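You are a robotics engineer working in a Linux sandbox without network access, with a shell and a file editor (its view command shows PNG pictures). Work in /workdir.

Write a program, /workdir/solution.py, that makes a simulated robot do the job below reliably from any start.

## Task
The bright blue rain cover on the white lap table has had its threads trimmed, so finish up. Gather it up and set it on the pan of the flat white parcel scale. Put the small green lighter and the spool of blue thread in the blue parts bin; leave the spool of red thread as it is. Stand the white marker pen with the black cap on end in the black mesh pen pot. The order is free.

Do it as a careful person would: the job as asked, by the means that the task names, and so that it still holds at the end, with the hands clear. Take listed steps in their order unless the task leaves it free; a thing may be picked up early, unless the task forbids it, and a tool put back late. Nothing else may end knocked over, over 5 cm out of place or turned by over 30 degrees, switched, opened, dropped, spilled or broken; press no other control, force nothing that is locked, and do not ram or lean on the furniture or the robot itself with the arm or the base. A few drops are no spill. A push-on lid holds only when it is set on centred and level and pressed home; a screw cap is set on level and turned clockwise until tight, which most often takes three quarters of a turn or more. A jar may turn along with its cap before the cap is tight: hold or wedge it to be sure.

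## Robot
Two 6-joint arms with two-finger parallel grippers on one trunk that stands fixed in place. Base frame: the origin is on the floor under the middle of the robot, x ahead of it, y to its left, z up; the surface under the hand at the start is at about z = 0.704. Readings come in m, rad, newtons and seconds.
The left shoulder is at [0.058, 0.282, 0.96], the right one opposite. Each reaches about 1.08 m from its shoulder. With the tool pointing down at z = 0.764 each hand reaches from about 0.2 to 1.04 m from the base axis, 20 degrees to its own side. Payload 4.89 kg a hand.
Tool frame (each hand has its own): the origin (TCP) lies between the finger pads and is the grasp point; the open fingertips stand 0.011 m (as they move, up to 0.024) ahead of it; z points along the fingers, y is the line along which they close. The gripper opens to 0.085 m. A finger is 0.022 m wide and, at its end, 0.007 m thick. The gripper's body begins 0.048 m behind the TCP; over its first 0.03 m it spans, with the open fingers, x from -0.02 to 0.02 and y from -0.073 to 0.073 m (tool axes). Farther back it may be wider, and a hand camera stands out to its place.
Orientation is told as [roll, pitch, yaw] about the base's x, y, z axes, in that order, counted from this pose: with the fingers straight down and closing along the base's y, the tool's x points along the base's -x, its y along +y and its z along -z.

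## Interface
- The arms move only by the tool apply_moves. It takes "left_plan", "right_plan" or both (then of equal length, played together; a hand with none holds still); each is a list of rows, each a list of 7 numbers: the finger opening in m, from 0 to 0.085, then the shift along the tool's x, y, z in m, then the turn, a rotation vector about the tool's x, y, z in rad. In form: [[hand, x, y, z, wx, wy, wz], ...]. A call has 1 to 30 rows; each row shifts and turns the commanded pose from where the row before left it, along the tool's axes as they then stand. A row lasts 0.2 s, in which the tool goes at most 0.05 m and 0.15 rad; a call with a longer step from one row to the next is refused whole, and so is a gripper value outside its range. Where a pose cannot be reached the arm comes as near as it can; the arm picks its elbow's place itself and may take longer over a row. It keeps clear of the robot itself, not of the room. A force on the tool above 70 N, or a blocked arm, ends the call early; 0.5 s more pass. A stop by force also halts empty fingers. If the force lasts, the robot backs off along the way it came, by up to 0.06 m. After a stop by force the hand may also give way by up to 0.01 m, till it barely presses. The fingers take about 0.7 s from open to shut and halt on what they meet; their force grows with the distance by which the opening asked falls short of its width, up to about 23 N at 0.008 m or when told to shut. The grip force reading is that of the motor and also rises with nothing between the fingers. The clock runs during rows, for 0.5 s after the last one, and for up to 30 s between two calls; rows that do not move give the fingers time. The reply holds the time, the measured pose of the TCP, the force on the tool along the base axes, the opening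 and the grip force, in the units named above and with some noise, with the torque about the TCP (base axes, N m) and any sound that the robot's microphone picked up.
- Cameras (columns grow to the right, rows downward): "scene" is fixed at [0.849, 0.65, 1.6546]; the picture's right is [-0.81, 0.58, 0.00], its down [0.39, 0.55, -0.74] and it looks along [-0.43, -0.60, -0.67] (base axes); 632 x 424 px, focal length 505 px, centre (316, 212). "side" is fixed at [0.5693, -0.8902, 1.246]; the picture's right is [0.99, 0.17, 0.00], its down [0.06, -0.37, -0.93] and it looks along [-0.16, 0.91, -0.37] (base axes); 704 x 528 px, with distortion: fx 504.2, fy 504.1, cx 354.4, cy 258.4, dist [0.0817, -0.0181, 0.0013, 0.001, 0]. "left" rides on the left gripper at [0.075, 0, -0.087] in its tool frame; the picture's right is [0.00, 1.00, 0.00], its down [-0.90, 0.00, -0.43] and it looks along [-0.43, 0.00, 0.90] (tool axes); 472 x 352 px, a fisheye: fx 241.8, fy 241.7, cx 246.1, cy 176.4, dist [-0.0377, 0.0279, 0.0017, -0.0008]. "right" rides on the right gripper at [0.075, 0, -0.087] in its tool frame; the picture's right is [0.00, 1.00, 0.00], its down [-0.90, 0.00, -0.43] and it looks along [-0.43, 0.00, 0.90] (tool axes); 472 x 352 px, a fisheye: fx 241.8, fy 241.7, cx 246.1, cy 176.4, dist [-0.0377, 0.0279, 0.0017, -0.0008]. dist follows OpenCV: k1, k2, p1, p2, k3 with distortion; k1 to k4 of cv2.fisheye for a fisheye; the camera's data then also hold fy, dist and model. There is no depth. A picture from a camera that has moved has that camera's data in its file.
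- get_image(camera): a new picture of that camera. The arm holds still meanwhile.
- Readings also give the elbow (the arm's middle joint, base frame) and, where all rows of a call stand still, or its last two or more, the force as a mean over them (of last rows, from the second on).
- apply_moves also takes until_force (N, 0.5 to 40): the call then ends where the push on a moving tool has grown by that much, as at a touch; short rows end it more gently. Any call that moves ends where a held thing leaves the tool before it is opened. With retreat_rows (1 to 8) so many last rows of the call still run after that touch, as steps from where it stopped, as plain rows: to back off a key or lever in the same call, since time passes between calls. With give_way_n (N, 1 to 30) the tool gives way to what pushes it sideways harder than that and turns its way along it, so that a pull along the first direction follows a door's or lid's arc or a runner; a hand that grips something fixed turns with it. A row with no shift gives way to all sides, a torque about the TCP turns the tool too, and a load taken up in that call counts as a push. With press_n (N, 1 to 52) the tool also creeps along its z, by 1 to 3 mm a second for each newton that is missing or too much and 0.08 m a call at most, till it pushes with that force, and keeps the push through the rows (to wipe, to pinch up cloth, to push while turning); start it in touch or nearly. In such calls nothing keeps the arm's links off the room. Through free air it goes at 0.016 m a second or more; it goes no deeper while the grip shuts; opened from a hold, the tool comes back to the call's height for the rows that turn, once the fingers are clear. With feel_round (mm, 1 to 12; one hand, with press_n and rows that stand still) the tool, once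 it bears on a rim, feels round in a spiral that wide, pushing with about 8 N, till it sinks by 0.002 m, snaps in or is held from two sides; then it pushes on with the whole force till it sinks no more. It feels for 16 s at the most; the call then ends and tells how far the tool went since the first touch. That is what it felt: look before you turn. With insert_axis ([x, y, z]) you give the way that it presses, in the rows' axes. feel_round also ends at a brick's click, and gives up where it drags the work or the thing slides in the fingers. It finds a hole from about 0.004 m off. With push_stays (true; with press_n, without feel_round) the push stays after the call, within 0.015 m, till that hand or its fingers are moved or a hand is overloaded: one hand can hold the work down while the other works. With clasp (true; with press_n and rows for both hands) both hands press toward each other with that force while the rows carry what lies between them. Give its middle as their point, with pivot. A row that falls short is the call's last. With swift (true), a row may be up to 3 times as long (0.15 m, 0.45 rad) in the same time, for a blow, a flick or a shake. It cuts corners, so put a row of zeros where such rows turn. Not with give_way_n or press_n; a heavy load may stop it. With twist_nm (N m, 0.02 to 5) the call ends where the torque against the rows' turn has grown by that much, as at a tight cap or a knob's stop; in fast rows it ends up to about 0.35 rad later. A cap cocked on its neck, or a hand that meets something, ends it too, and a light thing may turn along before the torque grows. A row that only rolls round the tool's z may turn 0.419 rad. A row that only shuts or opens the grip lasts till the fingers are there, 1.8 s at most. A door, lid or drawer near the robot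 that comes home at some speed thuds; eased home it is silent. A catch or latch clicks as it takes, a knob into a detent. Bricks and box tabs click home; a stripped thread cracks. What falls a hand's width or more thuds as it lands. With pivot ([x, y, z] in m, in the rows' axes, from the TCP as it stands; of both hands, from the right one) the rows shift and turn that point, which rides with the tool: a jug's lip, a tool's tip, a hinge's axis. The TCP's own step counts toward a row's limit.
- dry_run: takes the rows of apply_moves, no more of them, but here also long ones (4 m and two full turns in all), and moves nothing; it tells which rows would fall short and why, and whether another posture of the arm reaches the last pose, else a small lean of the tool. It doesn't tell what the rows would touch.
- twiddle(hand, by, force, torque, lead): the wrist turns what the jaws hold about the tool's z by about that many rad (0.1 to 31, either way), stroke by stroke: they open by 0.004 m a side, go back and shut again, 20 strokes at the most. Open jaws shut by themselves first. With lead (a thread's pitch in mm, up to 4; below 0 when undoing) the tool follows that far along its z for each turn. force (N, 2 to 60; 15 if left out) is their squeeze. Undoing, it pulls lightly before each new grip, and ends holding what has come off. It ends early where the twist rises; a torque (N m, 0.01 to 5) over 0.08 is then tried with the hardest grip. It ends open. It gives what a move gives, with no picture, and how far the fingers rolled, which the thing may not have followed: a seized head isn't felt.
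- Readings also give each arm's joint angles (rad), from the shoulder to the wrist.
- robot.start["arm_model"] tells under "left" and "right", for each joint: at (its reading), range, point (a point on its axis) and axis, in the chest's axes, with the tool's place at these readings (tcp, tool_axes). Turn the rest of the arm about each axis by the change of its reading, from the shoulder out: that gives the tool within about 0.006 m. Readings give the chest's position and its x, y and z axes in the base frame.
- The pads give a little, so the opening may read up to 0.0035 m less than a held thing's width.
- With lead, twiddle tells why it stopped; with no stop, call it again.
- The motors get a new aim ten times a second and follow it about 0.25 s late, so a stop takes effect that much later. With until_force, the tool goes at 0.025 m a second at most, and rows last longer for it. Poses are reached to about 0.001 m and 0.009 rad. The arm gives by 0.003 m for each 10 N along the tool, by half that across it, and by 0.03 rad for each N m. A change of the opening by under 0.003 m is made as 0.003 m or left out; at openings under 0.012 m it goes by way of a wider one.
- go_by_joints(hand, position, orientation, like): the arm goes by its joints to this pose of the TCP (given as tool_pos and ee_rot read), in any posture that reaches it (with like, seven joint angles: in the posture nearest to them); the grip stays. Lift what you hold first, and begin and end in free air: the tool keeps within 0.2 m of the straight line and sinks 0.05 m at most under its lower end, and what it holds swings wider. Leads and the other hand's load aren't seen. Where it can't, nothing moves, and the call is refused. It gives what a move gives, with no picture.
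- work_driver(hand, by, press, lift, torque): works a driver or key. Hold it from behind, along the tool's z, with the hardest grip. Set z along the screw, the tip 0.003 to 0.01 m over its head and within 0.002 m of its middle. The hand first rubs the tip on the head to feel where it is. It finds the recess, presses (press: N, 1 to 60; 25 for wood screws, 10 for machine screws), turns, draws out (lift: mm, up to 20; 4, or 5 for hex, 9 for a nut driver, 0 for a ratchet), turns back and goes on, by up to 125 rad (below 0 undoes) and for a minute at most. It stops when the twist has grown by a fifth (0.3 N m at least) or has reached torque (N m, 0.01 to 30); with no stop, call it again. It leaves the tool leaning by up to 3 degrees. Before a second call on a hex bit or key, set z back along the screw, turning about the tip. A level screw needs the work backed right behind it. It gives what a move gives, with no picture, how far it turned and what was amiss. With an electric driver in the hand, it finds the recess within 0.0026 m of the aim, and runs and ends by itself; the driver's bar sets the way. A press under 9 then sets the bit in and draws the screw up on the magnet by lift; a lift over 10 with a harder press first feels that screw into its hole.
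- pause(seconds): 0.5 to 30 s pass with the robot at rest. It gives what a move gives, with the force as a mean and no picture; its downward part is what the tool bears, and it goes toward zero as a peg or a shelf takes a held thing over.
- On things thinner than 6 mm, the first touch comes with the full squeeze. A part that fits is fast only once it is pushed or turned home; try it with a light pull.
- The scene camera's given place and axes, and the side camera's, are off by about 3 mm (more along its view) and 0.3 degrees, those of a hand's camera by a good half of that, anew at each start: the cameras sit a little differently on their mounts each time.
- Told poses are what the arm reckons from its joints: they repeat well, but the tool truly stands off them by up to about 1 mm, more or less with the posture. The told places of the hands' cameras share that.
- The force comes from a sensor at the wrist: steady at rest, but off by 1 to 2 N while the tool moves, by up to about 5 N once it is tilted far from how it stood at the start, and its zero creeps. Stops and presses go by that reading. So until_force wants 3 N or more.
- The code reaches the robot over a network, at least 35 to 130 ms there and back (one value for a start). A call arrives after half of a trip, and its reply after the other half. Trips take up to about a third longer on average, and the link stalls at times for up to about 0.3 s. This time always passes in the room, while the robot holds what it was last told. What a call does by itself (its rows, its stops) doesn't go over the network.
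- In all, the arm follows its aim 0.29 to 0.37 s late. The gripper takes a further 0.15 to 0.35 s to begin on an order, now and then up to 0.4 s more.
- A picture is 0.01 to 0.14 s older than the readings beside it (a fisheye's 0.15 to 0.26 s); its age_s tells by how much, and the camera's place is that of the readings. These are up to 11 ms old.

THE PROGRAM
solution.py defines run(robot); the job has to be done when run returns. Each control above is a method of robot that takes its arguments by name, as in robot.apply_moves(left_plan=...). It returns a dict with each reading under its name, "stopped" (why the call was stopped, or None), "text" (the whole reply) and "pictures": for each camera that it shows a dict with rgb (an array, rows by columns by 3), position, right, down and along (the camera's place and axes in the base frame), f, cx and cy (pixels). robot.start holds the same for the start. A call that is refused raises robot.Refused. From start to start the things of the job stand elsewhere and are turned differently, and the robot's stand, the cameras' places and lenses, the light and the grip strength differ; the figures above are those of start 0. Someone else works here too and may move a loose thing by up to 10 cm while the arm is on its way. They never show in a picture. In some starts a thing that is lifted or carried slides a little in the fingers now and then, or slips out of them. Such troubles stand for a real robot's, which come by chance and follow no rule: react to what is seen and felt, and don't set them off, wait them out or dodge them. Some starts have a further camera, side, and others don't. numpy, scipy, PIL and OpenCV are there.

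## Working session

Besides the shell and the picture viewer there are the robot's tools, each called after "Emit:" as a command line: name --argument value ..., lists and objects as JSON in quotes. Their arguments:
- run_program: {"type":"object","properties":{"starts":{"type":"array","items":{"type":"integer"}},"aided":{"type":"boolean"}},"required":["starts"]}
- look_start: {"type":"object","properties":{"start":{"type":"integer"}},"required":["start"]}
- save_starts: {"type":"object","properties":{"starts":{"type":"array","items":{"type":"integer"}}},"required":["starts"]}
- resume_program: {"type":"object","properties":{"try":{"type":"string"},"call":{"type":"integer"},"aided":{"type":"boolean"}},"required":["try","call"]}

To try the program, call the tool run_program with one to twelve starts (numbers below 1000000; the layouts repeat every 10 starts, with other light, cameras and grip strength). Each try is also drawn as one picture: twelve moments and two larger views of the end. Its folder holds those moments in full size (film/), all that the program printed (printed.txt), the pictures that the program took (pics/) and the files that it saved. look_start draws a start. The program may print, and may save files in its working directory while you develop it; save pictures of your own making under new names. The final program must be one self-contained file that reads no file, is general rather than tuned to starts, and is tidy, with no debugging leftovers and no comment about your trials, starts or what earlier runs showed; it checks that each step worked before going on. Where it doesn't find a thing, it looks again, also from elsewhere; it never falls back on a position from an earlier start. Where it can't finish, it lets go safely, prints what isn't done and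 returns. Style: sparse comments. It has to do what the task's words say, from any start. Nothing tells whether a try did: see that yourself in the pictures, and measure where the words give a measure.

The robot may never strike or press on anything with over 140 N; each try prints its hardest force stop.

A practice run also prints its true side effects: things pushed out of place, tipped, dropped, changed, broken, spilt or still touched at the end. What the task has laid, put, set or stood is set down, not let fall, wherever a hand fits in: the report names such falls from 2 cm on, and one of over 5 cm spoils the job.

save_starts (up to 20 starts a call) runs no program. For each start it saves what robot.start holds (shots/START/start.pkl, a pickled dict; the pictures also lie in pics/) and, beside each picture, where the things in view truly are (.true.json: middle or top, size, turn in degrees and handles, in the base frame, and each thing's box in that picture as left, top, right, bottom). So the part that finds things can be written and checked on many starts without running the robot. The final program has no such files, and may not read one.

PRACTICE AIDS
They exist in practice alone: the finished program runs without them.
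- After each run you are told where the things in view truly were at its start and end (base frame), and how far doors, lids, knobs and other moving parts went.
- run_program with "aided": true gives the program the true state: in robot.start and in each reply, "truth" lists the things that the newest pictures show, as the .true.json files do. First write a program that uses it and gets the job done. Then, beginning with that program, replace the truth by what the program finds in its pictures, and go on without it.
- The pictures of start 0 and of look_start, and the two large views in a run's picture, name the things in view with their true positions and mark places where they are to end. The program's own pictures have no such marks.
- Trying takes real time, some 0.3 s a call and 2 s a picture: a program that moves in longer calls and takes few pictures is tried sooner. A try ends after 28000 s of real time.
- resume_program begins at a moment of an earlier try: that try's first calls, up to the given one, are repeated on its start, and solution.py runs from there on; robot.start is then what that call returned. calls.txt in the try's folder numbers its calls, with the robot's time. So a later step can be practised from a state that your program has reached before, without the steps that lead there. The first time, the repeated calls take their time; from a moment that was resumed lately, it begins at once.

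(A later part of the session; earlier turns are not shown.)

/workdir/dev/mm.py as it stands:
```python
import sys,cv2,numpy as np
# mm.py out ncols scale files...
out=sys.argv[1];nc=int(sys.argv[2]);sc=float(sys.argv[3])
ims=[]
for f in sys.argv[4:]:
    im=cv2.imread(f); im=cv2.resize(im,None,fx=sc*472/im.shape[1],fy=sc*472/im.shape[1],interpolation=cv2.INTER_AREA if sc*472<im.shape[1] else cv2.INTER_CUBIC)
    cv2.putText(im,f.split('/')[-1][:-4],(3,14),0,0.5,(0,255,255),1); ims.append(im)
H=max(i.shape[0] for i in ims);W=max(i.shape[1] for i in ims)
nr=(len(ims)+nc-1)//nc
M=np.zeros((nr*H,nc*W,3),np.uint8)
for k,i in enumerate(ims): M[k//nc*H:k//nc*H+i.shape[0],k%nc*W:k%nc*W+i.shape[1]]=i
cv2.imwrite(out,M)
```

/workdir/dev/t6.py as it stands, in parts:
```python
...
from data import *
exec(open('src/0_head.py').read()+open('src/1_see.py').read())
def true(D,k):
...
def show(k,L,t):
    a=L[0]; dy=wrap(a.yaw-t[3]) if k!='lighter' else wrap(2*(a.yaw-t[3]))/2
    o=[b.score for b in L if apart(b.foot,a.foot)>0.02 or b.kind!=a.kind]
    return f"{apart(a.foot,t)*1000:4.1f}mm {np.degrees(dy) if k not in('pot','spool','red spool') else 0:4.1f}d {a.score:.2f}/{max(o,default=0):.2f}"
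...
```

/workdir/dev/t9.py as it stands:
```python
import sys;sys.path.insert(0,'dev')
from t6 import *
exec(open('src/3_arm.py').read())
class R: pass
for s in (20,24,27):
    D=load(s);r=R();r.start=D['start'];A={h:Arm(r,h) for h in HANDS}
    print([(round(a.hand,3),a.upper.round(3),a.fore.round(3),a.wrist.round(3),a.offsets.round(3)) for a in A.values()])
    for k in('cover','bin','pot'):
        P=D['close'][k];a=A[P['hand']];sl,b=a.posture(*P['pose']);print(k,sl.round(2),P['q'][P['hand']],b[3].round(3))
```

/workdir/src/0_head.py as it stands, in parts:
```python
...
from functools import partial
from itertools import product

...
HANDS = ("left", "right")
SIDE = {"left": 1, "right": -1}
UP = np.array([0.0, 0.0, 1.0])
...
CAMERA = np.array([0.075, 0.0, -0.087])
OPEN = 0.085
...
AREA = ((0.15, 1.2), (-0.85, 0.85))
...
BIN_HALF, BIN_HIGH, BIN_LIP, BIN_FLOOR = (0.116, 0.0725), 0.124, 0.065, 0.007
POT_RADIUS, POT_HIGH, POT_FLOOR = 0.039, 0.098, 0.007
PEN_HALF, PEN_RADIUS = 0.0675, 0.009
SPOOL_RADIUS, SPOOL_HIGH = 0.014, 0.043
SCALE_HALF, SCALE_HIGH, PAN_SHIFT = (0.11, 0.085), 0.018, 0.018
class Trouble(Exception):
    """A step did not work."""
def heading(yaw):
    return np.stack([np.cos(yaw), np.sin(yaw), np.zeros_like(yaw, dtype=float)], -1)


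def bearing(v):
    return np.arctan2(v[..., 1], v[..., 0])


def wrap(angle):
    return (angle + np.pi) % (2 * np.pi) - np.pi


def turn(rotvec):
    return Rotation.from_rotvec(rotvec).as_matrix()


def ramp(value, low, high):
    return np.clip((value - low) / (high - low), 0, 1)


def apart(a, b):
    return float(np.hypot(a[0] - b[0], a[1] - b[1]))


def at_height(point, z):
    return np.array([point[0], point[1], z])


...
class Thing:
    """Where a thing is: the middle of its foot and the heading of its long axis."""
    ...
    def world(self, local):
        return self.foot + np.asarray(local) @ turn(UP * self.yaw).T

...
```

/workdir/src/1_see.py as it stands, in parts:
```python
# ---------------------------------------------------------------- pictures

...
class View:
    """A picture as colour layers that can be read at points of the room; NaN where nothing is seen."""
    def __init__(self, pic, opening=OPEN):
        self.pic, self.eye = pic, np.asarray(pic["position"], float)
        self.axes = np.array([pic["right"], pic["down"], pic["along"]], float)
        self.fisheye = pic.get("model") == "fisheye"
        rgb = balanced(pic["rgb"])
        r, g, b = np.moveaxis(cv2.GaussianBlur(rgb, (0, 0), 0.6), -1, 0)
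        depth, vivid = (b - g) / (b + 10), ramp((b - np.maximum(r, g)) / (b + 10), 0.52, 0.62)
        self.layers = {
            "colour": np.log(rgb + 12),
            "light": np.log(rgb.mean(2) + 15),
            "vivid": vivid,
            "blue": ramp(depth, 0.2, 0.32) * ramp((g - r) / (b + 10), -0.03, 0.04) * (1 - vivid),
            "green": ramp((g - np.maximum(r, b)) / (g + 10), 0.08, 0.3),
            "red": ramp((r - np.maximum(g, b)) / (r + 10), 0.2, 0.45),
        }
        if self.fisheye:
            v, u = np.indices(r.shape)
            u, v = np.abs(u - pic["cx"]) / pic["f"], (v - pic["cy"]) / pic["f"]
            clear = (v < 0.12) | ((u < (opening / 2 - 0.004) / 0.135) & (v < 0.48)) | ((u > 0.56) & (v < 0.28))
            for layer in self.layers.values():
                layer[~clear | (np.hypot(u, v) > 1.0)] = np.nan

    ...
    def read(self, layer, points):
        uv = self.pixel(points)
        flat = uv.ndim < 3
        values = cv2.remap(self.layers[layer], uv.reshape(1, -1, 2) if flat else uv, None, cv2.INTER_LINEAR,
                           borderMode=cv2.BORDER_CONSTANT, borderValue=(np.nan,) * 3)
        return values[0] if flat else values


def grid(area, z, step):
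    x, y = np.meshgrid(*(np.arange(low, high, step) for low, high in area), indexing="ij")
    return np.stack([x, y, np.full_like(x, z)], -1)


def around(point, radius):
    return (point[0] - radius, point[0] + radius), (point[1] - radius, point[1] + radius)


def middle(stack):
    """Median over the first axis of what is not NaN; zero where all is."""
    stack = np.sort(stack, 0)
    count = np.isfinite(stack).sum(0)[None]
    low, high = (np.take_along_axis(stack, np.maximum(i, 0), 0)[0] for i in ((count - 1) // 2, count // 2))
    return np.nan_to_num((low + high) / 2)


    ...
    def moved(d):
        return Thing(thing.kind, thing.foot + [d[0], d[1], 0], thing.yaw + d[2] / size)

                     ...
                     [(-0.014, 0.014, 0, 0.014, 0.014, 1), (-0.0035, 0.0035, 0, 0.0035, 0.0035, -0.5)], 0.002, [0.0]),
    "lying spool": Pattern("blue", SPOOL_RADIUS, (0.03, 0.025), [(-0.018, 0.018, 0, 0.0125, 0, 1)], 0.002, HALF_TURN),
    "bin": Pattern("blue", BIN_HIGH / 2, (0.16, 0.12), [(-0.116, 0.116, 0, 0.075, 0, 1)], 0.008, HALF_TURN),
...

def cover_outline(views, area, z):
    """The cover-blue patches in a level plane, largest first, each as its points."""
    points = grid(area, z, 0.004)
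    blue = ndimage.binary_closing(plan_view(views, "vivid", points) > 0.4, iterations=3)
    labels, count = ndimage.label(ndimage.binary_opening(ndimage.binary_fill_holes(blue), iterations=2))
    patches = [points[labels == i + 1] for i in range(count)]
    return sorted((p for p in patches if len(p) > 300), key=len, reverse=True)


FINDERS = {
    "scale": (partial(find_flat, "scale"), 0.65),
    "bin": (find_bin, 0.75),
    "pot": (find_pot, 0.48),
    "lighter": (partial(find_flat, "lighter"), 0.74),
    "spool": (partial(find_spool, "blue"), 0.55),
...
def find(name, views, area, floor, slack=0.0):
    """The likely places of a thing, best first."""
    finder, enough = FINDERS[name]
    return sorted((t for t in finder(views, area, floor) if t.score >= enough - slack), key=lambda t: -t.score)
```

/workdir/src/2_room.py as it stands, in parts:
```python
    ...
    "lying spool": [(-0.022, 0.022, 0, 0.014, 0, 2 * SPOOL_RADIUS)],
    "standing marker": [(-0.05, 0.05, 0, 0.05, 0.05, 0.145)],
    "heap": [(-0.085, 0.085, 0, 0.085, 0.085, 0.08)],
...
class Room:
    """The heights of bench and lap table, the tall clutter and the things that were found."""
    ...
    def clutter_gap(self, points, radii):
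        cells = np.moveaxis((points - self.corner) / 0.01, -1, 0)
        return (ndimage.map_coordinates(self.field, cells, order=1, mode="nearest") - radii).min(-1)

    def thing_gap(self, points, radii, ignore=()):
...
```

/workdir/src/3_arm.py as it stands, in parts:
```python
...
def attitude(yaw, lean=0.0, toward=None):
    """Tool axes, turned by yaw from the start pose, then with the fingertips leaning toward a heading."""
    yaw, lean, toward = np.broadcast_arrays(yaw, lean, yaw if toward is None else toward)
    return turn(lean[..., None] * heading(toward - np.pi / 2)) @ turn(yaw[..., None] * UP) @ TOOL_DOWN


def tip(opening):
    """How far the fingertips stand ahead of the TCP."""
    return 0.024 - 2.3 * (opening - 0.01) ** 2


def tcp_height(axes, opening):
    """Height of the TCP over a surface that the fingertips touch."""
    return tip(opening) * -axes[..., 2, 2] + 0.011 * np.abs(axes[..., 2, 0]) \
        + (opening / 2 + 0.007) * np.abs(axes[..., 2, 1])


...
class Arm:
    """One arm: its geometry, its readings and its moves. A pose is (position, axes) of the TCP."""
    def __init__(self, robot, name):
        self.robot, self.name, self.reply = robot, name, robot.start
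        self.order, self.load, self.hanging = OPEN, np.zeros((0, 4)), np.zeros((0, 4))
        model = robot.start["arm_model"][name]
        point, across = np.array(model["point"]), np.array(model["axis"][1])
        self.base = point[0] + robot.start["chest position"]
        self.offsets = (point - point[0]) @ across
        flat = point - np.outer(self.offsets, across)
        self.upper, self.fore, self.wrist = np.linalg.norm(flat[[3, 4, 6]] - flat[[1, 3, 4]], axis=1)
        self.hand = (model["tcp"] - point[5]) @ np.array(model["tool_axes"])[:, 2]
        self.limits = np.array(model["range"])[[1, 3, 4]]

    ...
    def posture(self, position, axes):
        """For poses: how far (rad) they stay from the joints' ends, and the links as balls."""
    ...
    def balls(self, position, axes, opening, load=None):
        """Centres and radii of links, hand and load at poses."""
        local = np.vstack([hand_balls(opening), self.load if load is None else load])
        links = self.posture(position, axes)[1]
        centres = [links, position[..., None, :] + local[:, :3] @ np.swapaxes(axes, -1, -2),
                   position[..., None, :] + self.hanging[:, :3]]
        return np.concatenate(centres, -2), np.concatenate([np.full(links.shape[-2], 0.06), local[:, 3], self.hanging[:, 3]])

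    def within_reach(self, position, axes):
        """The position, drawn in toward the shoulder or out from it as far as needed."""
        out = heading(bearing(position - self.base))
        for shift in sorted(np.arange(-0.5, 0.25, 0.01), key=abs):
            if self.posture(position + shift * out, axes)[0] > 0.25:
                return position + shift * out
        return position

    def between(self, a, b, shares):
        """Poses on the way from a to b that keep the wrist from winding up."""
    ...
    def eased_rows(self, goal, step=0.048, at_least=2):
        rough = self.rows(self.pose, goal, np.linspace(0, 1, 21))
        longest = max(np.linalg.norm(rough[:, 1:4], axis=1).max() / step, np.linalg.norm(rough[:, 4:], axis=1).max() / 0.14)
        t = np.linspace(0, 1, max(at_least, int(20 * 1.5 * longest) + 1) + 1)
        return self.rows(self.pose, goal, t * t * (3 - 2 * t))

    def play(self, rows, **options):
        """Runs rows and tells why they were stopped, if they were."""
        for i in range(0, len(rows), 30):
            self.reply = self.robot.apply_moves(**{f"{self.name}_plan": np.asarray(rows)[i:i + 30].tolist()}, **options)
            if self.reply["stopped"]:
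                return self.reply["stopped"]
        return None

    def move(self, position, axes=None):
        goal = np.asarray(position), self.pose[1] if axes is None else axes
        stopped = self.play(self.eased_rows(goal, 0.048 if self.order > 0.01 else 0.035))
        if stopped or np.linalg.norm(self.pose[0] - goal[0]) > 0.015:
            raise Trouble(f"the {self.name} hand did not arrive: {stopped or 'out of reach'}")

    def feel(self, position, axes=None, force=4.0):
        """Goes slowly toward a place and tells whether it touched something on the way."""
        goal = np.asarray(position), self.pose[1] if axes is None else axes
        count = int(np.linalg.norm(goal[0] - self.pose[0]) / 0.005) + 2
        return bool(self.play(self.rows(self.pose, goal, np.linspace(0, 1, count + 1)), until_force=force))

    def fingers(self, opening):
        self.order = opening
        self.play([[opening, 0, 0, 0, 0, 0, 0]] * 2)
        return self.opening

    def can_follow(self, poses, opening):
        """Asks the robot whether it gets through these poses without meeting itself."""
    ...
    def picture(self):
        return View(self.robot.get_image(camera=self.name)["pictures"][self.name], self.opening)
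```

```bash
cd /workdir && python3 - <<'E'
s=open('src/3_arm.py').read()
s=s.replace('''        self.upper, self.fore, self.wrist = np.linalg.norm(flat[[3, 4, 6]] - flat[[1, 3, 4]], axis=1)
''','''        self.upper, self.fore = np.linalg.norm(flat[[3, 4]] - flat[[1, 3]], axis=1)
        self.wrist = abs((point[6] - point[4]) @ model["axis"][5])
''')
open('src/3_arm.py','w').write(s)
s=open('src/1_see.py').read()
a=s.index('def cover_outline');b=s.index('FINDERS = {')
s=s[:a]+'''def cover_patches(views, area, z):
    """The cover-blue patches that the views agree on in a level plane, each as its points."""
    points = grid(area, z, 0.005)
    maps = np.array([view.read("vivid", points) for view in views])
    share = np.nansum(maps, 0) / np.maximum(np.isfinite(maps).sum(0), min(3, len(views)))
    blue = ndimage.binary_fill_holes(ndimage.binary_closing(share > 0.55, iterations=3))
    labels, count = ndimage.label(ndimage.binary_opening(blue, iterations=2))
    return [patch for patch in (points[labels == i + 1] for i in range(count)) if len(patch) > 150]


def lies_in_bin(name, view, box):
    """Whether the green of the lighter or the white of a spool shows on the bin's floor."""
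    points = box.world(grid([(0.012 - h, h - 0.012) for h in BIN_HALF], BIN_FLOOR + 0.015, 0.002))
    share = (BIN_HIGH - BIN_FLOOR - 0.015) / (view.eye[2] - points[..., 2:])
    in_sight = (np.abs(box.local(points + share * (view.eye - points))[..., :2]) < np.array(BIN_HALF) - 0.004).all(-1)
    if name == "lighter":
        shown = view.read("green", points) > 0.4
    else:
        light = view.read("light", points)
        shown = (view.read("pale", points) > 0.5) & (light > middle(light.ravel()) + 0.35)
    return (shown & in_sight).sum() * 0.002 ** 2 > (4e-4 if name == "lighter" else 6e-5)


def stands_in_pot(views, pot):
    """Whether a white barrel rises from the pot's bottom, the same in all views."""
    spots = grid([(-0.032, 0.033)] * 2, 0, 0.004).reshape(-1, 3)
    spots = spots[np.linalg.norm(spots, axis=1) < 0.032]
    feet, tops = np.repeat(spots, len(spots), 0) + POT_FLOOR * UP, np.tile(spots, (len(spots), 1)) + POT_HIGH * UP
    lines = pot.world(np.linspace(feet, tops, 11, axis=1)[:, 2:]).reshape(len(spots), -1, 3)
    worst = np.inf
    for view in views:
        across = np.cross(lines - view.eye, np.repeat(tops - feet, 9, 0).reshape(lines.shape))
        across *= 0.014 / (np.linalg.norm(across, axis=-1, keepdims=True) + 1e-9)
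        ridge = view.read("light", lines) - np.maximum(*(view.read("light", lines + s * across) for s in (-1, 1)))
        worst = np.minimum(worst, np.nan_to_num(ridge).reshape(-1, 9))
    return np.sort(worst, 1)[:, -5:].mean(1).max() > 0.2


'''+s[b:]
s=s.replace('''            "red": ramp(''','''            "pale": ramp(np.ptp([r, g, b], axis=0) / (g + 10), 0.3, 0.18),
            "red": ramp(''')
open('src/1_see.py','w').write(s)
E
cat > src/4_job.py <<'E'
# ---------------------------------------------------------------- the job

SURVEY = [(0.3, 0.14, 1.2, 0), (0.32, 0.36, 1.24, 0), (0.52, 0.33, 1.2, 0), (0.55, 0.13, 1.26, 0.1),
          (0.72, 0.25, 1.27, 0.25), (0.66, 0.48, 1.27, 0.15), (0.42, 0.55, 1.24, 0)]
BODIES = {
    "lighter": [(x, y, 0.006, 0.006) for x in np.linspace(-0.04, 0.04, 5) for y in (-0.006, 0.006)],
    "spool": [(0, 0, z, SPOOL_RADIUS) for z in (0.014, 0.029)],
    "lying spool": [(x, 0, SPOOL_RADIUS, SPOOL_RADIUS) for x in (-0.008, 0.008)],
    "marker": [(x, 0, PEN_RADIUS, PEN_RADIUS) for x in np.linspace(-1, 1, 9) * (PEN_HALF - PEN_RADIUS)],
}
HANGING_COVER = np.array([(0, 0, -0.07, 0.08), (0, 0, -0.13, 0.07)])
NOTHING = np.zeros((0, 4))
HOVER, READY = 0.09, 0.05


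def options(*ranges):
    return np.array(list(product(*ranges)), float).T


class Job:
    def __init__(self, robot):
        self.robot = robot
        self.arms = [Arm(robot, name) for name in HANDS]
        self.room, self.views, self.guesses = None, [], {}
        self.taken_from, self.cover, self.in_bin = None, None, {}

    # ------------------------------------------------------------ getting about

    def cost(self, arm, position, axes, opening, ignore=(), load=None, margin=0.02):
        """How awkward and how near to things poses are; from 100 on they are of no use."""
        slack = arm.posture(position, axes)[0]
        points, radii = arm.balls(position, axes, opening, load)
        near, tall = self.room.thing_gap(points, radii, ignore), self.room.clutter_gap(points, radii)
        low = (points[..., 2] - radii - self.room.floor)[..., radii > 0.015].min(-1)
        return (100 * (slack < 0.12) + 10 * ramp(slack, 0.3, 0.1) + ramp(slack, 0.8, 0.3)
                + 100 * (np.minimum(near, low) < 0.001) + 20 * ramp(np.minimum(near, low), margin, 0) ** 2
                + 30 * ramp(tall, 0.03 + margin, -0.02) ** 2)

    def descent_cost(self, arm, position, axes, opening, height, ignore=(), load=None):
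        return np.max([self.cost(arm, position + z * UP, axes, opening, ignore, load)
                       for z in np.linspace(0, height, int(height / 0.02) + 2)], 0)

    def route(self, arm, start, goal):
        """The poses to go through: straight if that is clear, else over the top."""
        routes = [[goal]]
        for z in np.arange(max(start[0][2], goal[0][2]), 1.32, 0.03):
            over = [(arm.within_reach(at_height(p, z), axes), axes) for p, axes in (start, goal)]
            routes.append([pose for pose, end in zip(over, (start, goal))
                           if np.linalg.norm(pose[0] - end[0]) > 0.005] + [goal])

        def price(route):
            total = 0.0
            for a, b in zip([start] + route, route):
                positions, axes = arm.between(a, b, np.linspace(0, 1, 21))
                length = np.linalg.norm(b[0] - a[0]) + 0.1 * Rotation.from_matrix(a[1].T @ b[1]).magnitude()
                tips = positions[:, None] + np.vstack([(0, 0, 0.03, 0), arm.load])[:, :3] @ np.swapaxes(axes, 1, 2)
                scraping = 100 * ramp(tips[..., 2].min(1) - self.room.floor, 0.04, 0.01)
                total += 0.1 + length * (1 + (self.cost(arm, positions, axes, arm.opening, margin=0.04) + scraping).mean())
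            return total

        return sorted(routes, key=price)

    def travel(self, arm, position, axes):
        self.make_way_for(arm)
        routes = self.route(arm, arm.pose, (position, axes))
        for route in routes[:6]:
            if arm.can_follow(route, arm.order):
                for pose in route:
                    arm.move(*pose)
                return
        raise Trouble(f"the {arm.name} hand finds no way")

    def parking(self, arm):
        side = SIDE[arm.name]
        return np.array([0.42, 0.55 * side, 1.24]), attitude(0.0)

    def make_way_for(self, arm):
        for other in self.arms:
            if other is not arm:
                self.park(other)

    def park(self, arm):
        if np.linalg.norm(arm.pose[0] - self.parking(arm)[0]) > 0.02:
            for pose in self.route(arm, arm.pose, self.parking(arm))[0]:
                arm.move(*pose)

    def nearest_arm(self, point):
        return min(self.arms, key=lambda arm: apart(point, arm.base)
                   - 0.1 * (np.linalg.norm(arm.pose[0] - self.parking(arm)[0]) > 0.02))

    # ------------------------------------------------------------ looking

    def move_both(self, goals):
        count = max(len(arm.eased_rows(goal)) for arm, goal in zip(self.arms, goals))
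        rows = [arm.eased_rows(goal, at_least=count) for arm, goal in zip(self.arms, goals)]
        for i in range(0, count, 30):
            reply = self.robot.apply_moves(left_plan=rows[0][i:i + 30].tolist(), right_plan=rows[1][i:i + 30].tolist())
            for arm in self.arms:
                arm.reply = reply
            if reply["stopped"]:
                raise Trouble(reply["stopped"])

    def survey(self):
        """Pictures of the whole bench from high up, and from them the likely places of all things."""
        for arm in self.arms:
            arm.order = OPEN
            if self.room:
                self.park(arm)
        self.move_both([(at_height(arm.pose[0], max(arm.pose[0][2], 1.15)), arm.pose[1]) for arm in self.arms])
        self.views = []
        for x, y, z, lean in SURVEY:
            self.move_both([(np.array([x, y * SIDE[arm.name], z]), attitude(0.0, lean)) for arm in self.arms])
            self.views += [arm.picture() for arm in self.arms]
        self.room = self.room or Room(self.views)
        for name in FINDERS:
            self.guesses[name] = find(name, self.views, AREA, self.room.floor, 0.12)
            if self.guesses[name] and name not in self.in_bin:
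                self.note(name, self.guesses[name][0])

    def fixed_views(self):
        return [View(self.robot.get_image(camera=name)["pictures"][name])
                for name in self.robot.start["pictures"] if name not in HANDS]

    def look(self, arm, target, distance, swing=0.0, lean=0.25):
        """A picture of a point from a free place, turned by about swing from the arm's own heading."""
        turned, leaning = options(np.radians(np.arange(-140, 141, 20)), lean + np.arange(0, 0.7, 0.1))
        axes = attitude(arm.facing(target) + turned, leaning)
        position = target - axes @ (distance * np.array([-0.24, 0, 0.97]) + CAMERA)
        cost = self.cost(arm, position, axes, arm.order, margin=0.04) + np.abs(turned - swing) + 4 * (leaning - lean)
        for i in np.argsort(cost)[:5]:
            try:
                self.travel(arm, position[i], axes[i])
                return arm.picture()
            except Trouble:
                if len(arm.load) and not self.holds(arm):
                    raise
        raise Trouble(f"the {arm.name} hand finds no place to look from")

    def note(self, name, thing):
        self.room.things[name] = thing
        if name == "bin":
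            for content, (local, yaw, kind) in self.in_bin.items():
                self.room.things[content] = Thing(kind, thing.world(local), thing.yaw + yaw)

    def spot(self, name, views, near, slack=0.0):
        """Finds a thing again in new pictures, near a place."""
        area = around(near, 0.3 if name in ("bin", "scale") else 0.19)
        found = find(name, views, area, self.room.floor, slack)
        if not found:
            return None
        scale = self.room.things.get("scale")
        if scale and name in BODIES and (np.abs(scale.local(found[0].foot)[:2]) < SCALE_HALF).all():
            found = find(name, views, area, self.room.floor + SCALE_HIGH, slack) or found
        self.note(name, found[0])
        return found[0]

    def locate(self, name, arm=None):
        """Looks closely at a thing where it was last seen, then from elsewhere, then everywhere."""
        for again in (False, True):
            if again:
                if any(len(a.load) or len(a.hanging) for a in self.arms):
                    break
                self.survey()
            known = [self.room.things[name]] if name in self.room.things else []
            places = known + [g for g in self.guesses.get(name, []) if all(apart(g.foot, k.foot) > 0.1 for k in known)]
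            for place in places[:2]:
                views, looker = [], arm or self.nearest_arm(place.foot)
                distance = 0.4 if name in ("bin", "scale") else 0.3
                for more, swing in ((0, 0), (0.08, 1.0), (0.08, -1.0)):
                    views.append(self.look(looker, place.foot + 0.03 * UP, distance + more, swing,
                                           0.0 if name in ("bin", "scale", "pot") else 0.25))
                    thing = self.spot(name, views[-1:], place.foot) or self.spot(name, views, place.foot, 0.1 * (len(views) > 2))
                    if thing:
                        self.refresh(views[-1], thing.foot, name)
                        return thing
        raise Trouble(f"the {name} was not found")

    def refresh(self, view, place, but):
        """Brings the neighbours of a place up to date, as any of them may have been moved."""
        for name, thing in list(self.room.things.items()):
            if name != but and name not in self.in_bin and thing.kind in ("bin", "pot", "spool", "lighter", "marker"):
                corners = thing.world([(x, y, 0.05) for x in (-0.08, 0.08) for y in (-0.08, 0.08)])
                if apart(thing.foot, place) < 0.3 and np.isfinite(view.read("light", corners)).all():
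                    self.spot(name, [view], thing.foot, -0.1)

    # ------------------------------------------------------------ taking and leaving

    def holds(self, arm):
        if len(arm.hanging):
            view = arm.picture()
            beyond = arm.pose[0] + grid([(0, 0.04), (-0.04, 0.04)], 0.05, 0.005).reshape(-1, 3) @ arm.pose[1].T
            return arm.opening > 0.0006 and np.nan_to_num(view.read("vivid", beyond)).mean() > 0.15
        return len(arm.load) > 0 and arm.opening > 0.008

    def pick(self, name, plan):
        """Takes a thing from the bench by the grasp that plan(thing) gives, after a last look from close by."""
        thing = self.locate(name)
        for _ in range(4):
            arm, position, axes = plan(thing)
            arm.order = READY
            self.travel(arm, position + HOVER * UP, axes)
            seen = self.spot(name, [arm.picture()], thing.foot, 0.05)
            if seen and seen.kind == thing.kind and apart(seen.foot, thing.foot) < 0.015:
                period = {"marker": 2 * np.pi, "spool": 1e-6}.get(thing.kind, np.pi)
                turned = turn(UP * ((seen.yaw - thing.yaw + period / 2) % period - period / 2))
                if turned[0, 0] > np.cos(0.2):
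                    position, axes = seen.foot + turned @ (position - thing.foot), turned @ axes
                    break
            thing = seen or self.locate(name)
        else:
            raise Trouble(f"the {name} does not stay where it was seen")
        arm.move(position + 0.05 * UP, axes)
        touched = arm.feel(position - 0.012 * UP, axes)
        if touched:
            if arm.pose[0][2] > position[2] + 0.009:
                raise Trouble(f"the fingers came down on something at the {name}")
            seen.foot[2] += arm.pose[0][2] - position[2]
            position = at_height(position, arm.pose[0][2])
        clear = 0.009 if seen.kind == "spool" else 0.0015
        arm.move(position + (tcp_height(axes, 0.022) - tcp_height(axes, READY) + clear) * UP, axes)
        if not 0.008 < arm.fingers(0.0) < 0.034:
            arm.fingers(READY)
            raise Trouble(f"the fingers missed the {name}")
        body = np.array(BODIES[seen.kind])
        middle_of_grip = (seen.world(body[:, :3]) - arm.pose[0]) @ arm.pose[1]
        arm.load = np.column_stack([middle_of_grip - [0, middle_of_grip[:, 1].mean(), 0], body[:, 3]])
        self.taken_from = arm.pose
        del self.room.things[name]
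        arm.move(arm.pose[0] + HOVER * UP)
        if not self.holds(arm):
            raise Trouble(f"the {name} slipped out")
        return arm, seen.kind

    def let_go(self, arm, opening):
        arm.fingers(opening)
        arm.load = arm.hanging = NOTHING

    def recover(self):
        """Sets down what is still held where it was taken, and brings the hands up."""
        for arm in self.arms:
            if self.holds(arm):
                position, axes = self.taken_from
                arm.move(arm.within_reach(at_height(arm.pose[0], max(arm.pose[0][2], self.room.floor + 0.24)), arm.pose[1]))
                self.travel(arm, arm.within_reach(position + (0.2 if len(arm.hanging) else HOVER) * UP, axes), axes)
                arm.feel(position + (0.02 if len(arm.hanging) else -0.01) * UP, axes)
                self.let_go(arm, READY)
            arm.load = arm.hanging = NOTHING
            if arm.pose[0][2] < 1.1:
                arm.move(arm.within_reach(arm.pose[0] + 0.12 * UP, arm.pose[1]))
            arm.order = READY

    def first_workable(self, choices, opening, poses):
        """Of (cost, arm, ...) the cheapest whose poses the robot agrees to."""
        for cost, arm, *rest in sorted(choices, key=lambda choice: choice[0])[:25]:
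            if cost < 100:
                self.make_way_for(arm)
                way = poses(*rest)
                if arm.can_follow(self.route(arm, arm.pose, way[0])[0] + way[1:], opening):
                    return arm, *rest
        raise Trouble("there is no room for the hand")

    # ------------------------------------------------------------ lighter and spool

    def plan_grasp(self, name, thing):
        if thing.kind == "spool":
            turned, along, pitch, roll = options(np.radians(np.arange(0, 360, 15)), [0], [-0.3, -0.15, 0, 0.15, 0.3], [-0.15, 0, 0.15])
            skew = 0
        else:
            shifts = (-0.02, 0, 0.02) if thing.kind == "lighter" else (0,)
            flip, skew, along, pitch, roll = options((0, np.pi), (-0.3, 0, 0.3), shifts, [-0.4, -0.2, 0, 0.2, 0.4], [-0.15, 0, 0.15])
            turned = flip + skew
        yaw = thing.yaw + turned
        axes = attitude(yaw, np.hypot(pitch, roll), yaw + np.arctan2(roll, pitch))
        position = thing.foot + np.outer(along, heading(thing.yaw)) + np.outer(tcp_height(axes, READY), UP)
        position -= 0.015 * axes[..., 2] * [1, 1, 0]
        liking = 5 * np.abs(pitch) + 20 * np.abs(roll) + 15 * np.abs(skew) + 50 * np.abs(along)
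        choices = []
        for arm in self.arms:
            if arm.posture(self.bin_approach(arm), attitude(arm.facing(self.room.things["bin"].foot), 0.3))[0] > 0.12:
                cost = self.descent_cost(arm, position, axes, READY, HOVER, [name]) + liking
                cost += 0.3 * np.abs(wrap(yaw - arm.facing(position))) + 3 * apart(self.room.things["bin"].foot, arm.base)
                choices += [(cost[i], arm, position[i], axes[i]) for i in range(len(cost))]
        return self.first_workable(choices, READY, lambda p, a: [(p + HOVER * UP, a), (p, a)])

    def bin_approach(self, arm):
        box = self.room.things["bin"]
        return box.foot + 0.16 * UP - 0.03 * heading(arm.facing(box.foot))

    def plan_bin_place(self, arm, upright):
        """Where and how the load goes on the bin's floor with most room for the hand."""
        box = self.room.things["bin"]
        x, y, turned, lean = options(np.arange(-0.06, 0.061, 0.02), np.arange(-0.02, 0.021, 0.01),
                                     np.radians(np.arange(0, 360, 15)), (0, 0.15, 0.3))
        axes = attitude(box.yaw + turned, lean, arm.facing(box.foot))
        load = arm.load[:, :3] @ np.swapaxes(axes, 1, 2)
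        height = np.maximum((arm.load[:, 3] - load[..., 2]).max(1), tcp_height(axes, arm.opening))
        position = box.world(np.column_stack([x, y, BIN_FLOOR + height])) - load.mean(1) * [1, 1, 0]
        cost = self.descent_cost(arm, position, axes, arm.opening + 0.016, BIN_HIGH + 0.03)
        cost += 8 * np.arccos(np.clip((axes @ upright)[:, 2], -1, 1)) + 0.3 * np.abs(wrap(box.yaw + turned - arm.facing(position)))
        cost += 30 * np.abs(np.abs(x) - 0.04) + 20 * np.abs(y)
        choices = [(cost[i], arm, position[i], axes[i]) for i in np.argsort(cost)[:25]]
        return self.first_workable(choices, arm.order, lambda p, a: [(p + (BIN_HIGH + 0.03) * UP, a), (p, a)])[1:]

    def put_in_bin(self, name):
        self.locate("bin")
        arm, kind = self.pick(name, partial(self.plan_grasp, name))
        upright = self.taken_from[1][2]
        for _ in range(4):
            box = self.room.things["bin"]
            position, axes = self.plan_bin_place(arm, upright)
            self.travel(arm, position + (BIN_HIGH + 0.03) * UP, axes)
            seen = self.spot("bin", [arm.picture()], box.foot) or self.locate("bin", arm)
            if not self.holds(arm):
                raise Trouble(f"the {name} slipped out")
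            if apart(seen.foot, box.foot) > 0.012 or abs(wrap(seen.yaw - box.yaw)) > 0.08:
                continue
            position = (position + seen.world(box.local(position))) / 2
            above = position + (BIN_HIGH + 0.03) * UP
            arm.move(position + 0.1 * UP, axes)
            arm.feel(position - 0.02 * UP, axes)
            if arm.pose[0][2] < position[2] + 0.025:
                break
            arm.move(above, axes)
            self.locate("bin", arm)
        else:
            raise Trouble("the hand does not get into the bin")
        centre = arm.pose[0] + arm.pose[1] @ arm.load[:, :3].mean(0)
        self.in_bin[name] = seen.local(at_height(centre, seen.foot[2] + BIN_FLOOR)), bearing(axes[:, 0]) - seen.yaw, kind
        self.note("bin", seen)
        self.let_go(arm, arm.opening + 0.016)
        arm.move(above, axes)

    def is_in_bin(self, name):
        box = self.room.things.get("bin") or self.locate("bin")
        arm = self.nearest_arm(box.foot)
        for swing in (0, 1.2, -1.2):
            view = self.look(arm, box.foot + 0.03 * UP, 0.38, swing, -0.1)
            box = self.spot("bin", [view], box.foot) or self.locate("bin")
            if lies_in_bin(name, view, box):
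                self.in_bin.setdefault(name, (np.array([0.0, 0.0, BIN_FLOOR]), 0.0, name))
                return True
        self.in_bin.pop(name, None)
        return False

    # ------------------------------------------------------------ marker

    def pot_places(self, arm, load):
        """Poses that stand a held marker on the pot's bottom, and their costs."""
        pot = self.room.things["pot"]
        low, high = sorted((load[0, :3], load[-1, :3]), key=np.linalg.norm, reverse=True)
        along = (high - low) / np.linalg.norm(high - low)
        yaw, askew = options(np.radians(np.arange(0, 360, 15)), (0, 0.15))
        pitch = np.arctan2(-along[0], -along[2])
        axes = attitude(yaw, pitch - np.sign(pitch) * askew)
        standing = axes @ along
        position = pot.foot + (POT_FLOOR + PEN_RADIUS) * UP - axes @ low - 0.05 * standing * [1, 1, 0]
        cost = np.max([self.cost(arm, position + z * UP, axes, 0.035, ["marker", "pot"], NOTHING) for z in (0, 0.06, 0.13)], 0)
        return position, axes, cost + 10 * askew + 0.5 * np.abs(wrap(yaw - arm.facing(position)))

    def plan_marker(self, pen):
        """A slanting grasp near one end, so that a quarter turn stands the marker up."""
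        choices, body = [], np.array(BODIES["marker"])
        for arm, end, slant, skew in product(self.arms, (0, np.pi), (-0.95, -0.8, -0.65, -0.5, -0.35, 0.2, 0.35), (0, -0.3, 0.3)):
            upper = heading(pen.yaw + end)
            axes = attitude(pen.yaw + end + np.pi * (slant > 0) + skew, slant)
            back = tip(0.02) * np.sin(abs(slant)) - 0.011 * np.cos(slant) ** 2 * (abs(slant) > 0.4)
            position = pen.foot + 0.045 * upper - back * axes[:, 2] * [1, 1, 0] / np.sin(abs(slant)) + tcp_height(axes, READY) * UP
            cost = self.descent_cost(arm, position, axes, READY, HOVER, ["marker"])
            if cost < 100:
                load = np.column_stack([(pen.world(body[:, :3]) - position - 0.003 * UP) @ axes, body[:, 3]])
                positions, places, costs = self.pot_places(arm, load)
                cost += 6 * (end > 0) + 4 * abs(slant + 0.7) + 25 * abs(skew) + 2 * apart(pen.foot, arm.base)
                choices += [(cost + costs[i], arm, position, axes, positions[i], places[i]) for i in np.argsort(costs)[:3]]
        return self.first_workable(choices, READY, lambda p, a, q, b: [
            (p + HOVER * UP, a), (p, a), (p + 0.22 * UP, a), (q + 0.13 * UP, b), (q, b)])[:3]

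    def stand_marker(self):
        self.locate("pot")
        arm, _ = self.pick("marker", self.plan_marker)
        for _ in range(5):
            pot = self.room.things["pot"]
            positions, attitudes, costs = self.pot_places(arm, arm.load)
            choices = [(cost, arm, p, a) for cost, p, a in zip(costs, positions, attitudes)]
            _, position, axes = self.first_workable(choices, arm.order, lambda p, a: [(p + 0.13 * UP, a), (p, a)])
            self.travel(arm, position + 0.13 * UP, axes)
            seen = self.spot("pot", [arm.picture()], pot.foot, 0.05) or self.locate("pot", arm)
            if not self.holds(arm):
                raise Trouble("the marker slipped out")
            if apart(seen.foot, pot.foot) > 0.01:
                continue
            arm.feel(position - 0.015 * UP, axes, 3.0)
            if arm.pose[0][2] < position[2] + 0.04:
                break
            arm.move(position + 0.13 * UP, axes)
        else:
            raise Trouble("the marker does not get into the pot")
        self.let_go(arm, arm.opening + 0.02)
        arm.move(arm.pose[0] - 0.04 * axes[:, 2] + 0.02 * UP)
        arm.move(arm.pose[0] + 0.06 * UP)
        self.room.things["marker"] = Thing("standing marker", seen.foot)

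    def marker_stands(self):
        pot = self.room.things.get("pot") or self.locate("pot")
        arm, views = self.nearest_arm(pot.foot), []
        for swing in (-0.7, 0.7, 0):
            views.append(self.look(arm, pot.foot + 0.05 * UP, 0.3, swing, 0.15))
            if len(views) > 1:
                pot = self.spot("pot", views, pot.foot, 0.1) or self.locate("pot")
                if any(stands_in_pot(pair, pot) for pair in combinations(views, 2)):
                    self.room.things["marker"] = Thing("standing marker", pot.foot)
                    return True
        return False

    # ------------------------------------------------------------ cover

    def find_cover(self, views):
        """The cover's patch: on the lap table at first, later at any height near its last place."""
        if self.cover is None:
            patches = cover_patches(views, AREA, self.room.shelf + 0.012)
            top = self.room.tall[np.abs(self.room.tall[:, 2] - self.room.shelf) < 0.03]
            patches = [p for p in patches if (np.linalg.norm(top - p.mean(0), axis=1) < 0.2).sum() > 100]
        else:
            heights = np.arange(self.room.floor + 0.02, self.room.shelf + 0.04, 0.02) if len(views) > 1 else [self.cover[2]]
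            patches = [p for z in heights for p in cover_patches(views, around(self.cover, 0.4), z)
                       if apart(p.mean(0), self.cover) < 0.3]
        if not patches:
            return None
        patch = max(patches, key=len)
        self.cover = patch.mean(0)
        return patch

    def plan_pinch(self, patch):
        centre, pan = patch.mean(0), self.room.things["scale"].foot
        width = np.linalg.eigh(np.cov(patch[:, :2].T))[1][:, 0]
        choices = []
        for arm in self.arms:
            turned, lean = options(np.radians(np.arange(-90, 91, 15)), np.arange(0, 0.81, 0.1))
            facing = arm.facing(centre)
            axes = attitude(facing + turned, lean, facing)
            position = centre - 0.012 * UP + np.outer(tcp_height(axes, OPEN), UP) - 0.02 * axes[..., 2] * [1, 1, 0]
            cost = np.max([self.cost(arm, position + z * UP - z * np.tan(lean)[:, None] * heading(facing), axes, OPEN, ["cover", "scale"])
                           for z in (0.0, 0.06)], 0)
            cost += 6 * lean + 150 * np.abs(axes[:, 2, 1]) ** 2 + np.abs(np.sin(facing + turned - bearing(width))) + apart(pan, arm.base)
            choices += [(cost[i], arm, position[i], axes[i]) for i in range(len(cost))]
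        return self.first_workable(choices, OPEN, lambda p, a: [(p - 0.1 * a[:, 2], a), (p, a)])

    def pinch_cover(self):
        """Pinches the cover in its middle, so that it hangs together in a bunch."""
        patch = self.find_cover(self.views) if self.cover is None else None
        for again in range(4):
            if patch is None:
                self.survey()
                patch = self.find_cover(self.views)
                if patch is None:
                    raise Trouble("the cover was not found")
            arm, position, axes = self.plan_pinch(patch)
            arm.order = OPEN
            self.travel(arm, position - 0.15 * axes[:, 2], axes)
            was, patch = patch.mean(0), self.find_cover([arm.picture()])
            if patch is not None and apart(patch.mean(0), was) < 0.025:
                break
        else:
            raise Trouble("the cover does not stay where it was seen")
        arm.move(position - 0.05 * axes[:, 2], axes)
        arm.feel(at_height(position, max(position[2] - 0.07, self.room.floor)), axes)
        arm.move(arm.pose[0] + (tcp_height(axes, 0.0) - tcp_height(axes, OPEN) - 0.004) * UP)
        arm.fingers(0.0)
        self.taken_from, arm.hanging = arm.pose, HANGING_COVER
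        self.room.things.pop("cover", None)
        arm.move(arm.within_reach(arm.pose[0] + 0.23 * UP, axes))
        if not self.holds(arm):
            raise Trouble("the fingers missed the cover")
        return arm

    def pan(self):
        return self.room.things["scale"].world([PAN_SHIFT, 0, SCALE_HIGH])

    def weigh_cover(self):
        if "cover" not in self.room.things:
            self.locate("scale")
        arm = self.pinch_cover()
        other = self.arms[arm is self.arms[0]]
        try:
            for _ in range(3):
                pan = self.pan()
                yaw = np.radians(np.arange(0, 360, 15))
                axes, position = attitude(yaw), np.tile(pan + 0.05 * UP, (len(yaw), 1))
                hanging, arm.hanging = arm.hanging, NOTHING
                cost = self.descent_cost(arm, position, axes, READY, 0.2, ["scale"]) + np.abs(wrap(yaw - arm.facing(pan)))
                arm.hanging = hanging
                axes = axes[cost.argmin()]
                self.travel(arm, pan + 0.25 * UP, axes)
                self.spot("scale", [other.picture()] + self.fixed_views(), pan)
                if apart(self.pan(), pan) < 0.015:
                    break
            if not self.holds(arm):
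                raise Trouble("the cover slipped out")
            arm.play(arm.eased_rows((pan + 0.05 * UP, axes), 0.02))
        finally:
            self.cover = at_height(arm.pose[0], self.room.floor + 0.04)
        self.let_go(arm, 0.045)
        arm.move(pan + 0.2 * UP)
        self.room.things["cover"] = Thing("heap", at_height(pan, self.room.floor))

    def cover_on_pan(self):
        if self.cover is None or "scale" not in self.room.things:
            return False
        arm = self.nearest_arm(self.pan())
        views = [self.look(arm, self.pan(), 0.38, swing, 0.0) for swing in (-0.8, 0.8)]
        patches = cover_patches(views, around(self.pan(), 0.25), self.pan()[2] + 0.025)
        if not patches:
            return False
        patch = max(patches, key=len)
        over = (np.abs(self.room.things["scale"].local(patch)[:, :2]) < SCALE_HALF).all(1).mean()
        return apart(patch.mean(0), self.pan()) < 0.03 and over > 0.85

    # ------------------------------------------------------------ all of it

    def attempt(self, step):
        try:
            return step()
        except (Trouble, self.robot.Refused) as trouble:
            print(f"Retreating: {trouble}")
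        try:
            self.recover()
        except (Trouble, self.robot.Refused) as trouble:
            print(f"Could not retreat: {trouble}")
        return False

    def work(self):
        steps = {
            "lighter in the bin": (partial(self.put_in_bin, "lighter"), partial(self.is_in_bin, "lighter")),
            "blue spool in the bin": (partial(self.put_in_bin, "spool"), partial(self.is_in_bin, "spool")),
            "marker in the pen pot": (self.stand_marker, self.marker_stands),
            "rain cover on the scale": (self.weigh_cover, self.cover_on_pan),
        }
        left = list(steps)
        self.survey()
        for _ in range(4):
            for name in list(left):
                do, check = steps[name]
                self.attempt(do)
                if self.attempt(check):
                    left.remove(name)
        for arm in self.arms:
            self.attempt(partial(self.park, arm))
        return left


def run(robot):
    left = Job(robot).work()
    print("Not done: " + ", ".join(left) if left else "All done.")
E
sed -i 's/from itertools import product/from itertools import combinations, product/' src/0_head.py
cat > dev/hook.py <<'E'


# ---- dev hook
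import pickle as _pk, time as _tm
_run0 = run
def run(robot):
    LOG = {'pics': [], 'start': robot.start, 'truth': {}}
    st = {'last': robot.start, 'n': 0, 'ctx': ''}
    def brief(o, names=('marker pen', 'thread lighter', 'thread spool', 'pen pot', 'parts bin', 'bright blue rain cover')):
        for t in o.get('truth') or []:
            k = t['name'] + ('R' if t['name'] == 'thread spool' and t['centre'][1] < -0.2 else '')
            LOG['truth'][k] = t
    class R:
        start = robot.start; Refused = robot.Refused
        def __getattr__(s, n):
            def f(**k):
                o = getattr(robot, n)(**k); st['n'] += 1; brief(o)
                if n == 'get_image':
                    c = k['camera']; L = st['last']
                    LOG['pics'].append(dict(n=st['n'], cam=c, pic=o['pictures'][c], truth=o.get('truth'), ctx=st['ctx'], read={a: b for a, b in L.items() if a.startswith(('left_', 'right_'))}))
                elif n == 'dry_run':
                    if 'fall short' in o['text']: print(f"   [{st['n']}] dry:", o['text'][:170])
                else:
                    st['last'] = o
                    if o['stopped']:
                        h = 'left' if 'left_plan' in k else 'right'
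                        print(f"   [{st['n']}] t={o['time']} stop:", o['stopped'][:75], o[h + '_tool_pos'], o[h + '_wrist_force'], o[h + '_grip_width'])
                return o
            return f
    def wrapm(cls, name, show):
        f0 = getattr(cls, name)
        def f(self, *a, **k):
            old = st['ctx']; st['ctx'] = old + '/' + name + ''.join(':' + x for x in a if isinstance(x, str))
            try:
                r = f0(self, *a, **k)
                if show: print(f"[{st['n']}] t={st['last']['time']} {st['ctx']}", show(self, a, r))
                return r
            finally: st['ctx'] = old
        setattr(cls, name, f)
    th = lambda t: None if t is None else f"{t.kind} {t.foot.round(3).tolist()} {np.degrees(wrap(t.yaw)):.0f}d s={t.score:.2f}"
    wrapm(Job, 'survey', lambda s, a, r: f"floor {s.room.floor:.4f} shelf {s.room.shelf:.4f}\n" + '\n'.join(f'      {n}: {th(t)}' for n, t in s.room.things.items()))
    wrapm(Job, 'spot', lambda s, a, r: th(r))
    def fw(s, a, r):
        c = [x[0] for x in a[0] if x[2] is r[1]]
        return f"{r[0].name} p={r[1].round(3).tolist()} z={r[2][:,2].round(2).tolist()} x={r[2][:,0].round(2).tolist()} cost={min(c):.1f}"
    wrapm(Job, 'first_workable', fw)
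    for n in ('put_in_bin', 'stand_marker', 'weigh_cover', 'locate', 'refresh', 'recover', 'pinch_cover'): wrapm(Job, n, None)
    wrapm(Job, 'pick', lambda s, a, r: f"w={r[0].opening}")
    wrapm(Job, 'find_cover', lambda s, a, r: None if r is None else f"{r.mean(0).round(3).tolist()} n={len(r)}")
    for n in ('is_in_bin', 'marker_stands', 'cover_on_pan'): wrapm(Job, n, lambda s, a, r: r)
    wrapm(Job, 'let_go', lambda s, a, r: a[0].pose[0].tolist())
    if 'HOOK' in globals(): HOOK(wrapm, st, LOG)
    try: _run0(R())
    finally: _pk.dump(LOG, open('log.pkl', 'wb'))
E
cat > build.sh <<'E'
#!/bin/bash
# ./build.sh [dev [extra files]] : src/*.py -> solution.py
cd /workdir; cat src/[0-9]*.py > solution.py
if [ "$1" = dev ]; then shift; cat dev/hook.py "$@" >> solution.py; fi
python3 -m py_compile solution.py && wc -l solution.py
E
chmod +x build.sh; ./build.sh dev; python3 dev/t9.py | head -4
```

```text
1310 solution.py
[(np.float64(0.242), np.float64(0.425), np.float64(0.392), np.float64(0.1), array([ 0.   , -0.138, -0.138, -0.007, -0.007, -0.134, -0.134])), (np.float64(0.242), np.float64(0.425), np.float64(0.392), np.float64(0.1), array([0.   , 0.138, 0.138, 0.007, 0.007, 0.134, 0.134]))]
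cover 0.74 [0.326, 0.698, 0.0, 0.775, 1.862, 1.504, -0.155] [ 0.316 -0.326  1.286]
bin 0.5 [-0.216, -0.635, 0.0, 2.36, 1.723, 1.569, -0.288] [-0.185  0.359  1.302]
pot 0.49 [-0.103, -0.424, 0.0, 2.375, 1.953, 1.571, -0.187] [-0.112 -0.396  1.348]
```

Emit:
run_program --starts '[30]' --aided true

```text
start 30: the program ran to its end; ended at 900 s after 496 calls; force stops 0; side effects: none; picture: runs/006_start30/film.png
truly, at the start (base frame, m): marker pen middle [0.442, -0.176, 0.709], turned -145.0 degrees; pen pot middle [0.363, -0.311, 0.749], turned 115.0 degrees; thread spool middle [0.29, 0.085, 0.721], turned 9.0 degrees; parts bin middle [0.324, 0.344, 0.762], turned 161.0 degrees; thread lighter middle [0.416, 0.15, 0.706], turned 51.0 degrees; bright blue rain cover middle [0.894, 0.033, 0.96], its own corners (two of the hem, then the upper outer ends) [[0.809, 0.12, 0.967], [0.803, -0.018, 0.959], [0.954, -0.12, 0.971], [0.999, 0.147, 0.959]], the middle of its top edge [0.983, 0.017, 0.953], 90% lying open; parcel scale pan top [0.388, -0.03, 0.718], turned -90.0 degrees; bottle cap middle [0.558, -0.458, 0.891], turned 110.0 degrees; lap table middle [0.852, -0.051, 0.931], turned -90.0 degrees
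truly, at the end (base frame, m): marker pen middle [0.446, -0.177, 0.709], turned -145.0 degrees; pen pot middle [0.363, -0.311, 0.749], turned 115.0 degrees; thread spool middle [0.293, 0.085, 0.721], turned 9.0 degrees; parts bin middle [0.324, 0.344, 0.763], turned 161.0 degrees; thread lighter middle [0.33, 0.389, 0.71], turned -153.0 degrees; bright blue rain cover middle [0.361, -0.021, 0.736], its own corners (two of the hem, then the upper outer ends) [[0.402, -0.003, 0.718], [0.34, 0.028, 0.723], [0.228, -0.058, 0.715], [0.429, -0.024, 0.718]], the middle of its top edge [0.364, -0.093, 0.73], 54% lying open; parcel scale pan top [0.388, -0.03, 0.718], turned -90.0 degrees; bottle cap middle [0.558, -0.458, 0.891], turned 110.0 degrees
truly, parts that move: parcel scale tare button slides from 0 (shut) to 2 (open) mm: -0 at the start, -0 to -0 on the way, -0 at the end; left folding leg turns from 0 (shut) to 96 (open) degrees: -0 at the start, -0 to -0 on the way, -0 at the end; right folding leg turns from 0 (shut) to 96 (open) degrees: -0 at the start, -0 to -0 on the way, -0 at the end
_in_bin:spool/pick:spool/spot:spool None
[430] t=773.6 /put_in_bin:spool/pick:spool/locate:spool/spot:spool spool [0.293, 0.087, 0.701] -5d s=0.75
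[432] t=778.4 /put_in_bin:spool/pick:spool/first_workable right p=[0.296, 0.091, 0.728] z=[-0.17, -0.28, -0.94] x=[-0.07, -0.95, 0.29] cost=7.3
[435] t=784.3 /put_in_bin:spool/pick:spool/spot:spool None
[439] t=794.8 /put_in_bin:spool/pick:spool/locate:spool/spot:spool spool [0.293, 0.087, 0.701] -6d s=0.75
[441] t=799.6 /put_in_bin:spool/pick:spool/first_workable right p=[0.296, 0.091, 0.728] z=[-0.18, -0.28, -0.94] x=[-0.07, -0.95, 0.29] cost=7.3
[444] t=805.4 /put_in_bin:spool/pick:spool/spot:spool None
[448] t=816.0 /put_in_bin:spool/pick:spool/locate:spool/spot:spool spool [0.293, 0.087, 0.701] -6d s=0.75
Retreating: the spool does not stay where it was seen
[452] t=821.5 /is_in_bin:spool/spot:bin bin [0.324, 0.345, 0.701] 71d s=0.98
[455] t=825.0 /is_in_bin:spool/spot:bin bin [0.323, 0.344, 0.701] 71d s=0.97
[458] t=830.7 /is_in_bin:spool/spot:bin bin [0.322, 0.344, 0.701] 70d s=0.97
[458] t=830.7 /is_in_bin:spool False
[462] t=837.3 /stand_marker/locate:pot/spot:pot pot [0.362, -0.31, 0.701] 0d s=0.80
[465] t=839.2 /stand_marker/pick:marker/locate:marker/spot:marker marker [0.449, -0.175, 0.701] -145d s=0.76
[466] t=839.2 /stand_marker/pick:marker/first_workable right p=[0.408, -0.202, 0.723] z=[0.19, 0.06, -0.98] x=[-0.93, -0.3, -0.2] cost=13.7
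[469] t=841.8 /stand_marker/pick:marker/spot:marker marker [0.484, -0.15, 0.701] 36d s=0.75
[471] t=847.2 /stand_marker/pick:marker/first_workable left p=[0.445, -0.178, 0.724] z=[0.39, 0.28, -0.88] x=[0.71, 0.51, 0.48] cost=9.2
[474] t=853.7 /stand_marker/pick:marker/spot:marker marker [0.447, -0.178, 0.701] -145d s=0.86
[476] t=860.9 /stand_marker/pick:marker/first_workable right p=[0.405, -0.206, 0.723] z=[0.19, 0.06, -0.98] x=[-0.93, -0.29, -0.2] cost=14.4
[479] t=865.4 /stand_marker/pick:marker/spot:marker marker [0.484, -0.15, 0.701] 36d s=0.76
[481] t=870.8 /stand_marker/pick:marker/first_workable left p=[0.445, -0.178, 0.724] z=[0.39, 0.28, -0.88] x=[0.71, 0.51, 0.48] cost=9.2
[484] t=877.3 /stand_marker/pick:marker/spot:marker marker [0.447, -0.178, 0.701] -146d s=0.86
Retreating: the marker does not stay where it was seen
[492] t=892.8 /marker_stands/spot:pot pot [0.36, -0.31, 0.701] 0d s=0.79
[495] t=895.5 /marker_stands/spot:pot pot [0.36, -0.31, 0.701] 0d s=0.80
[495] t=895.5 /marker_stands False
Not done: blue spool in the bin, marker in the pen pot
```

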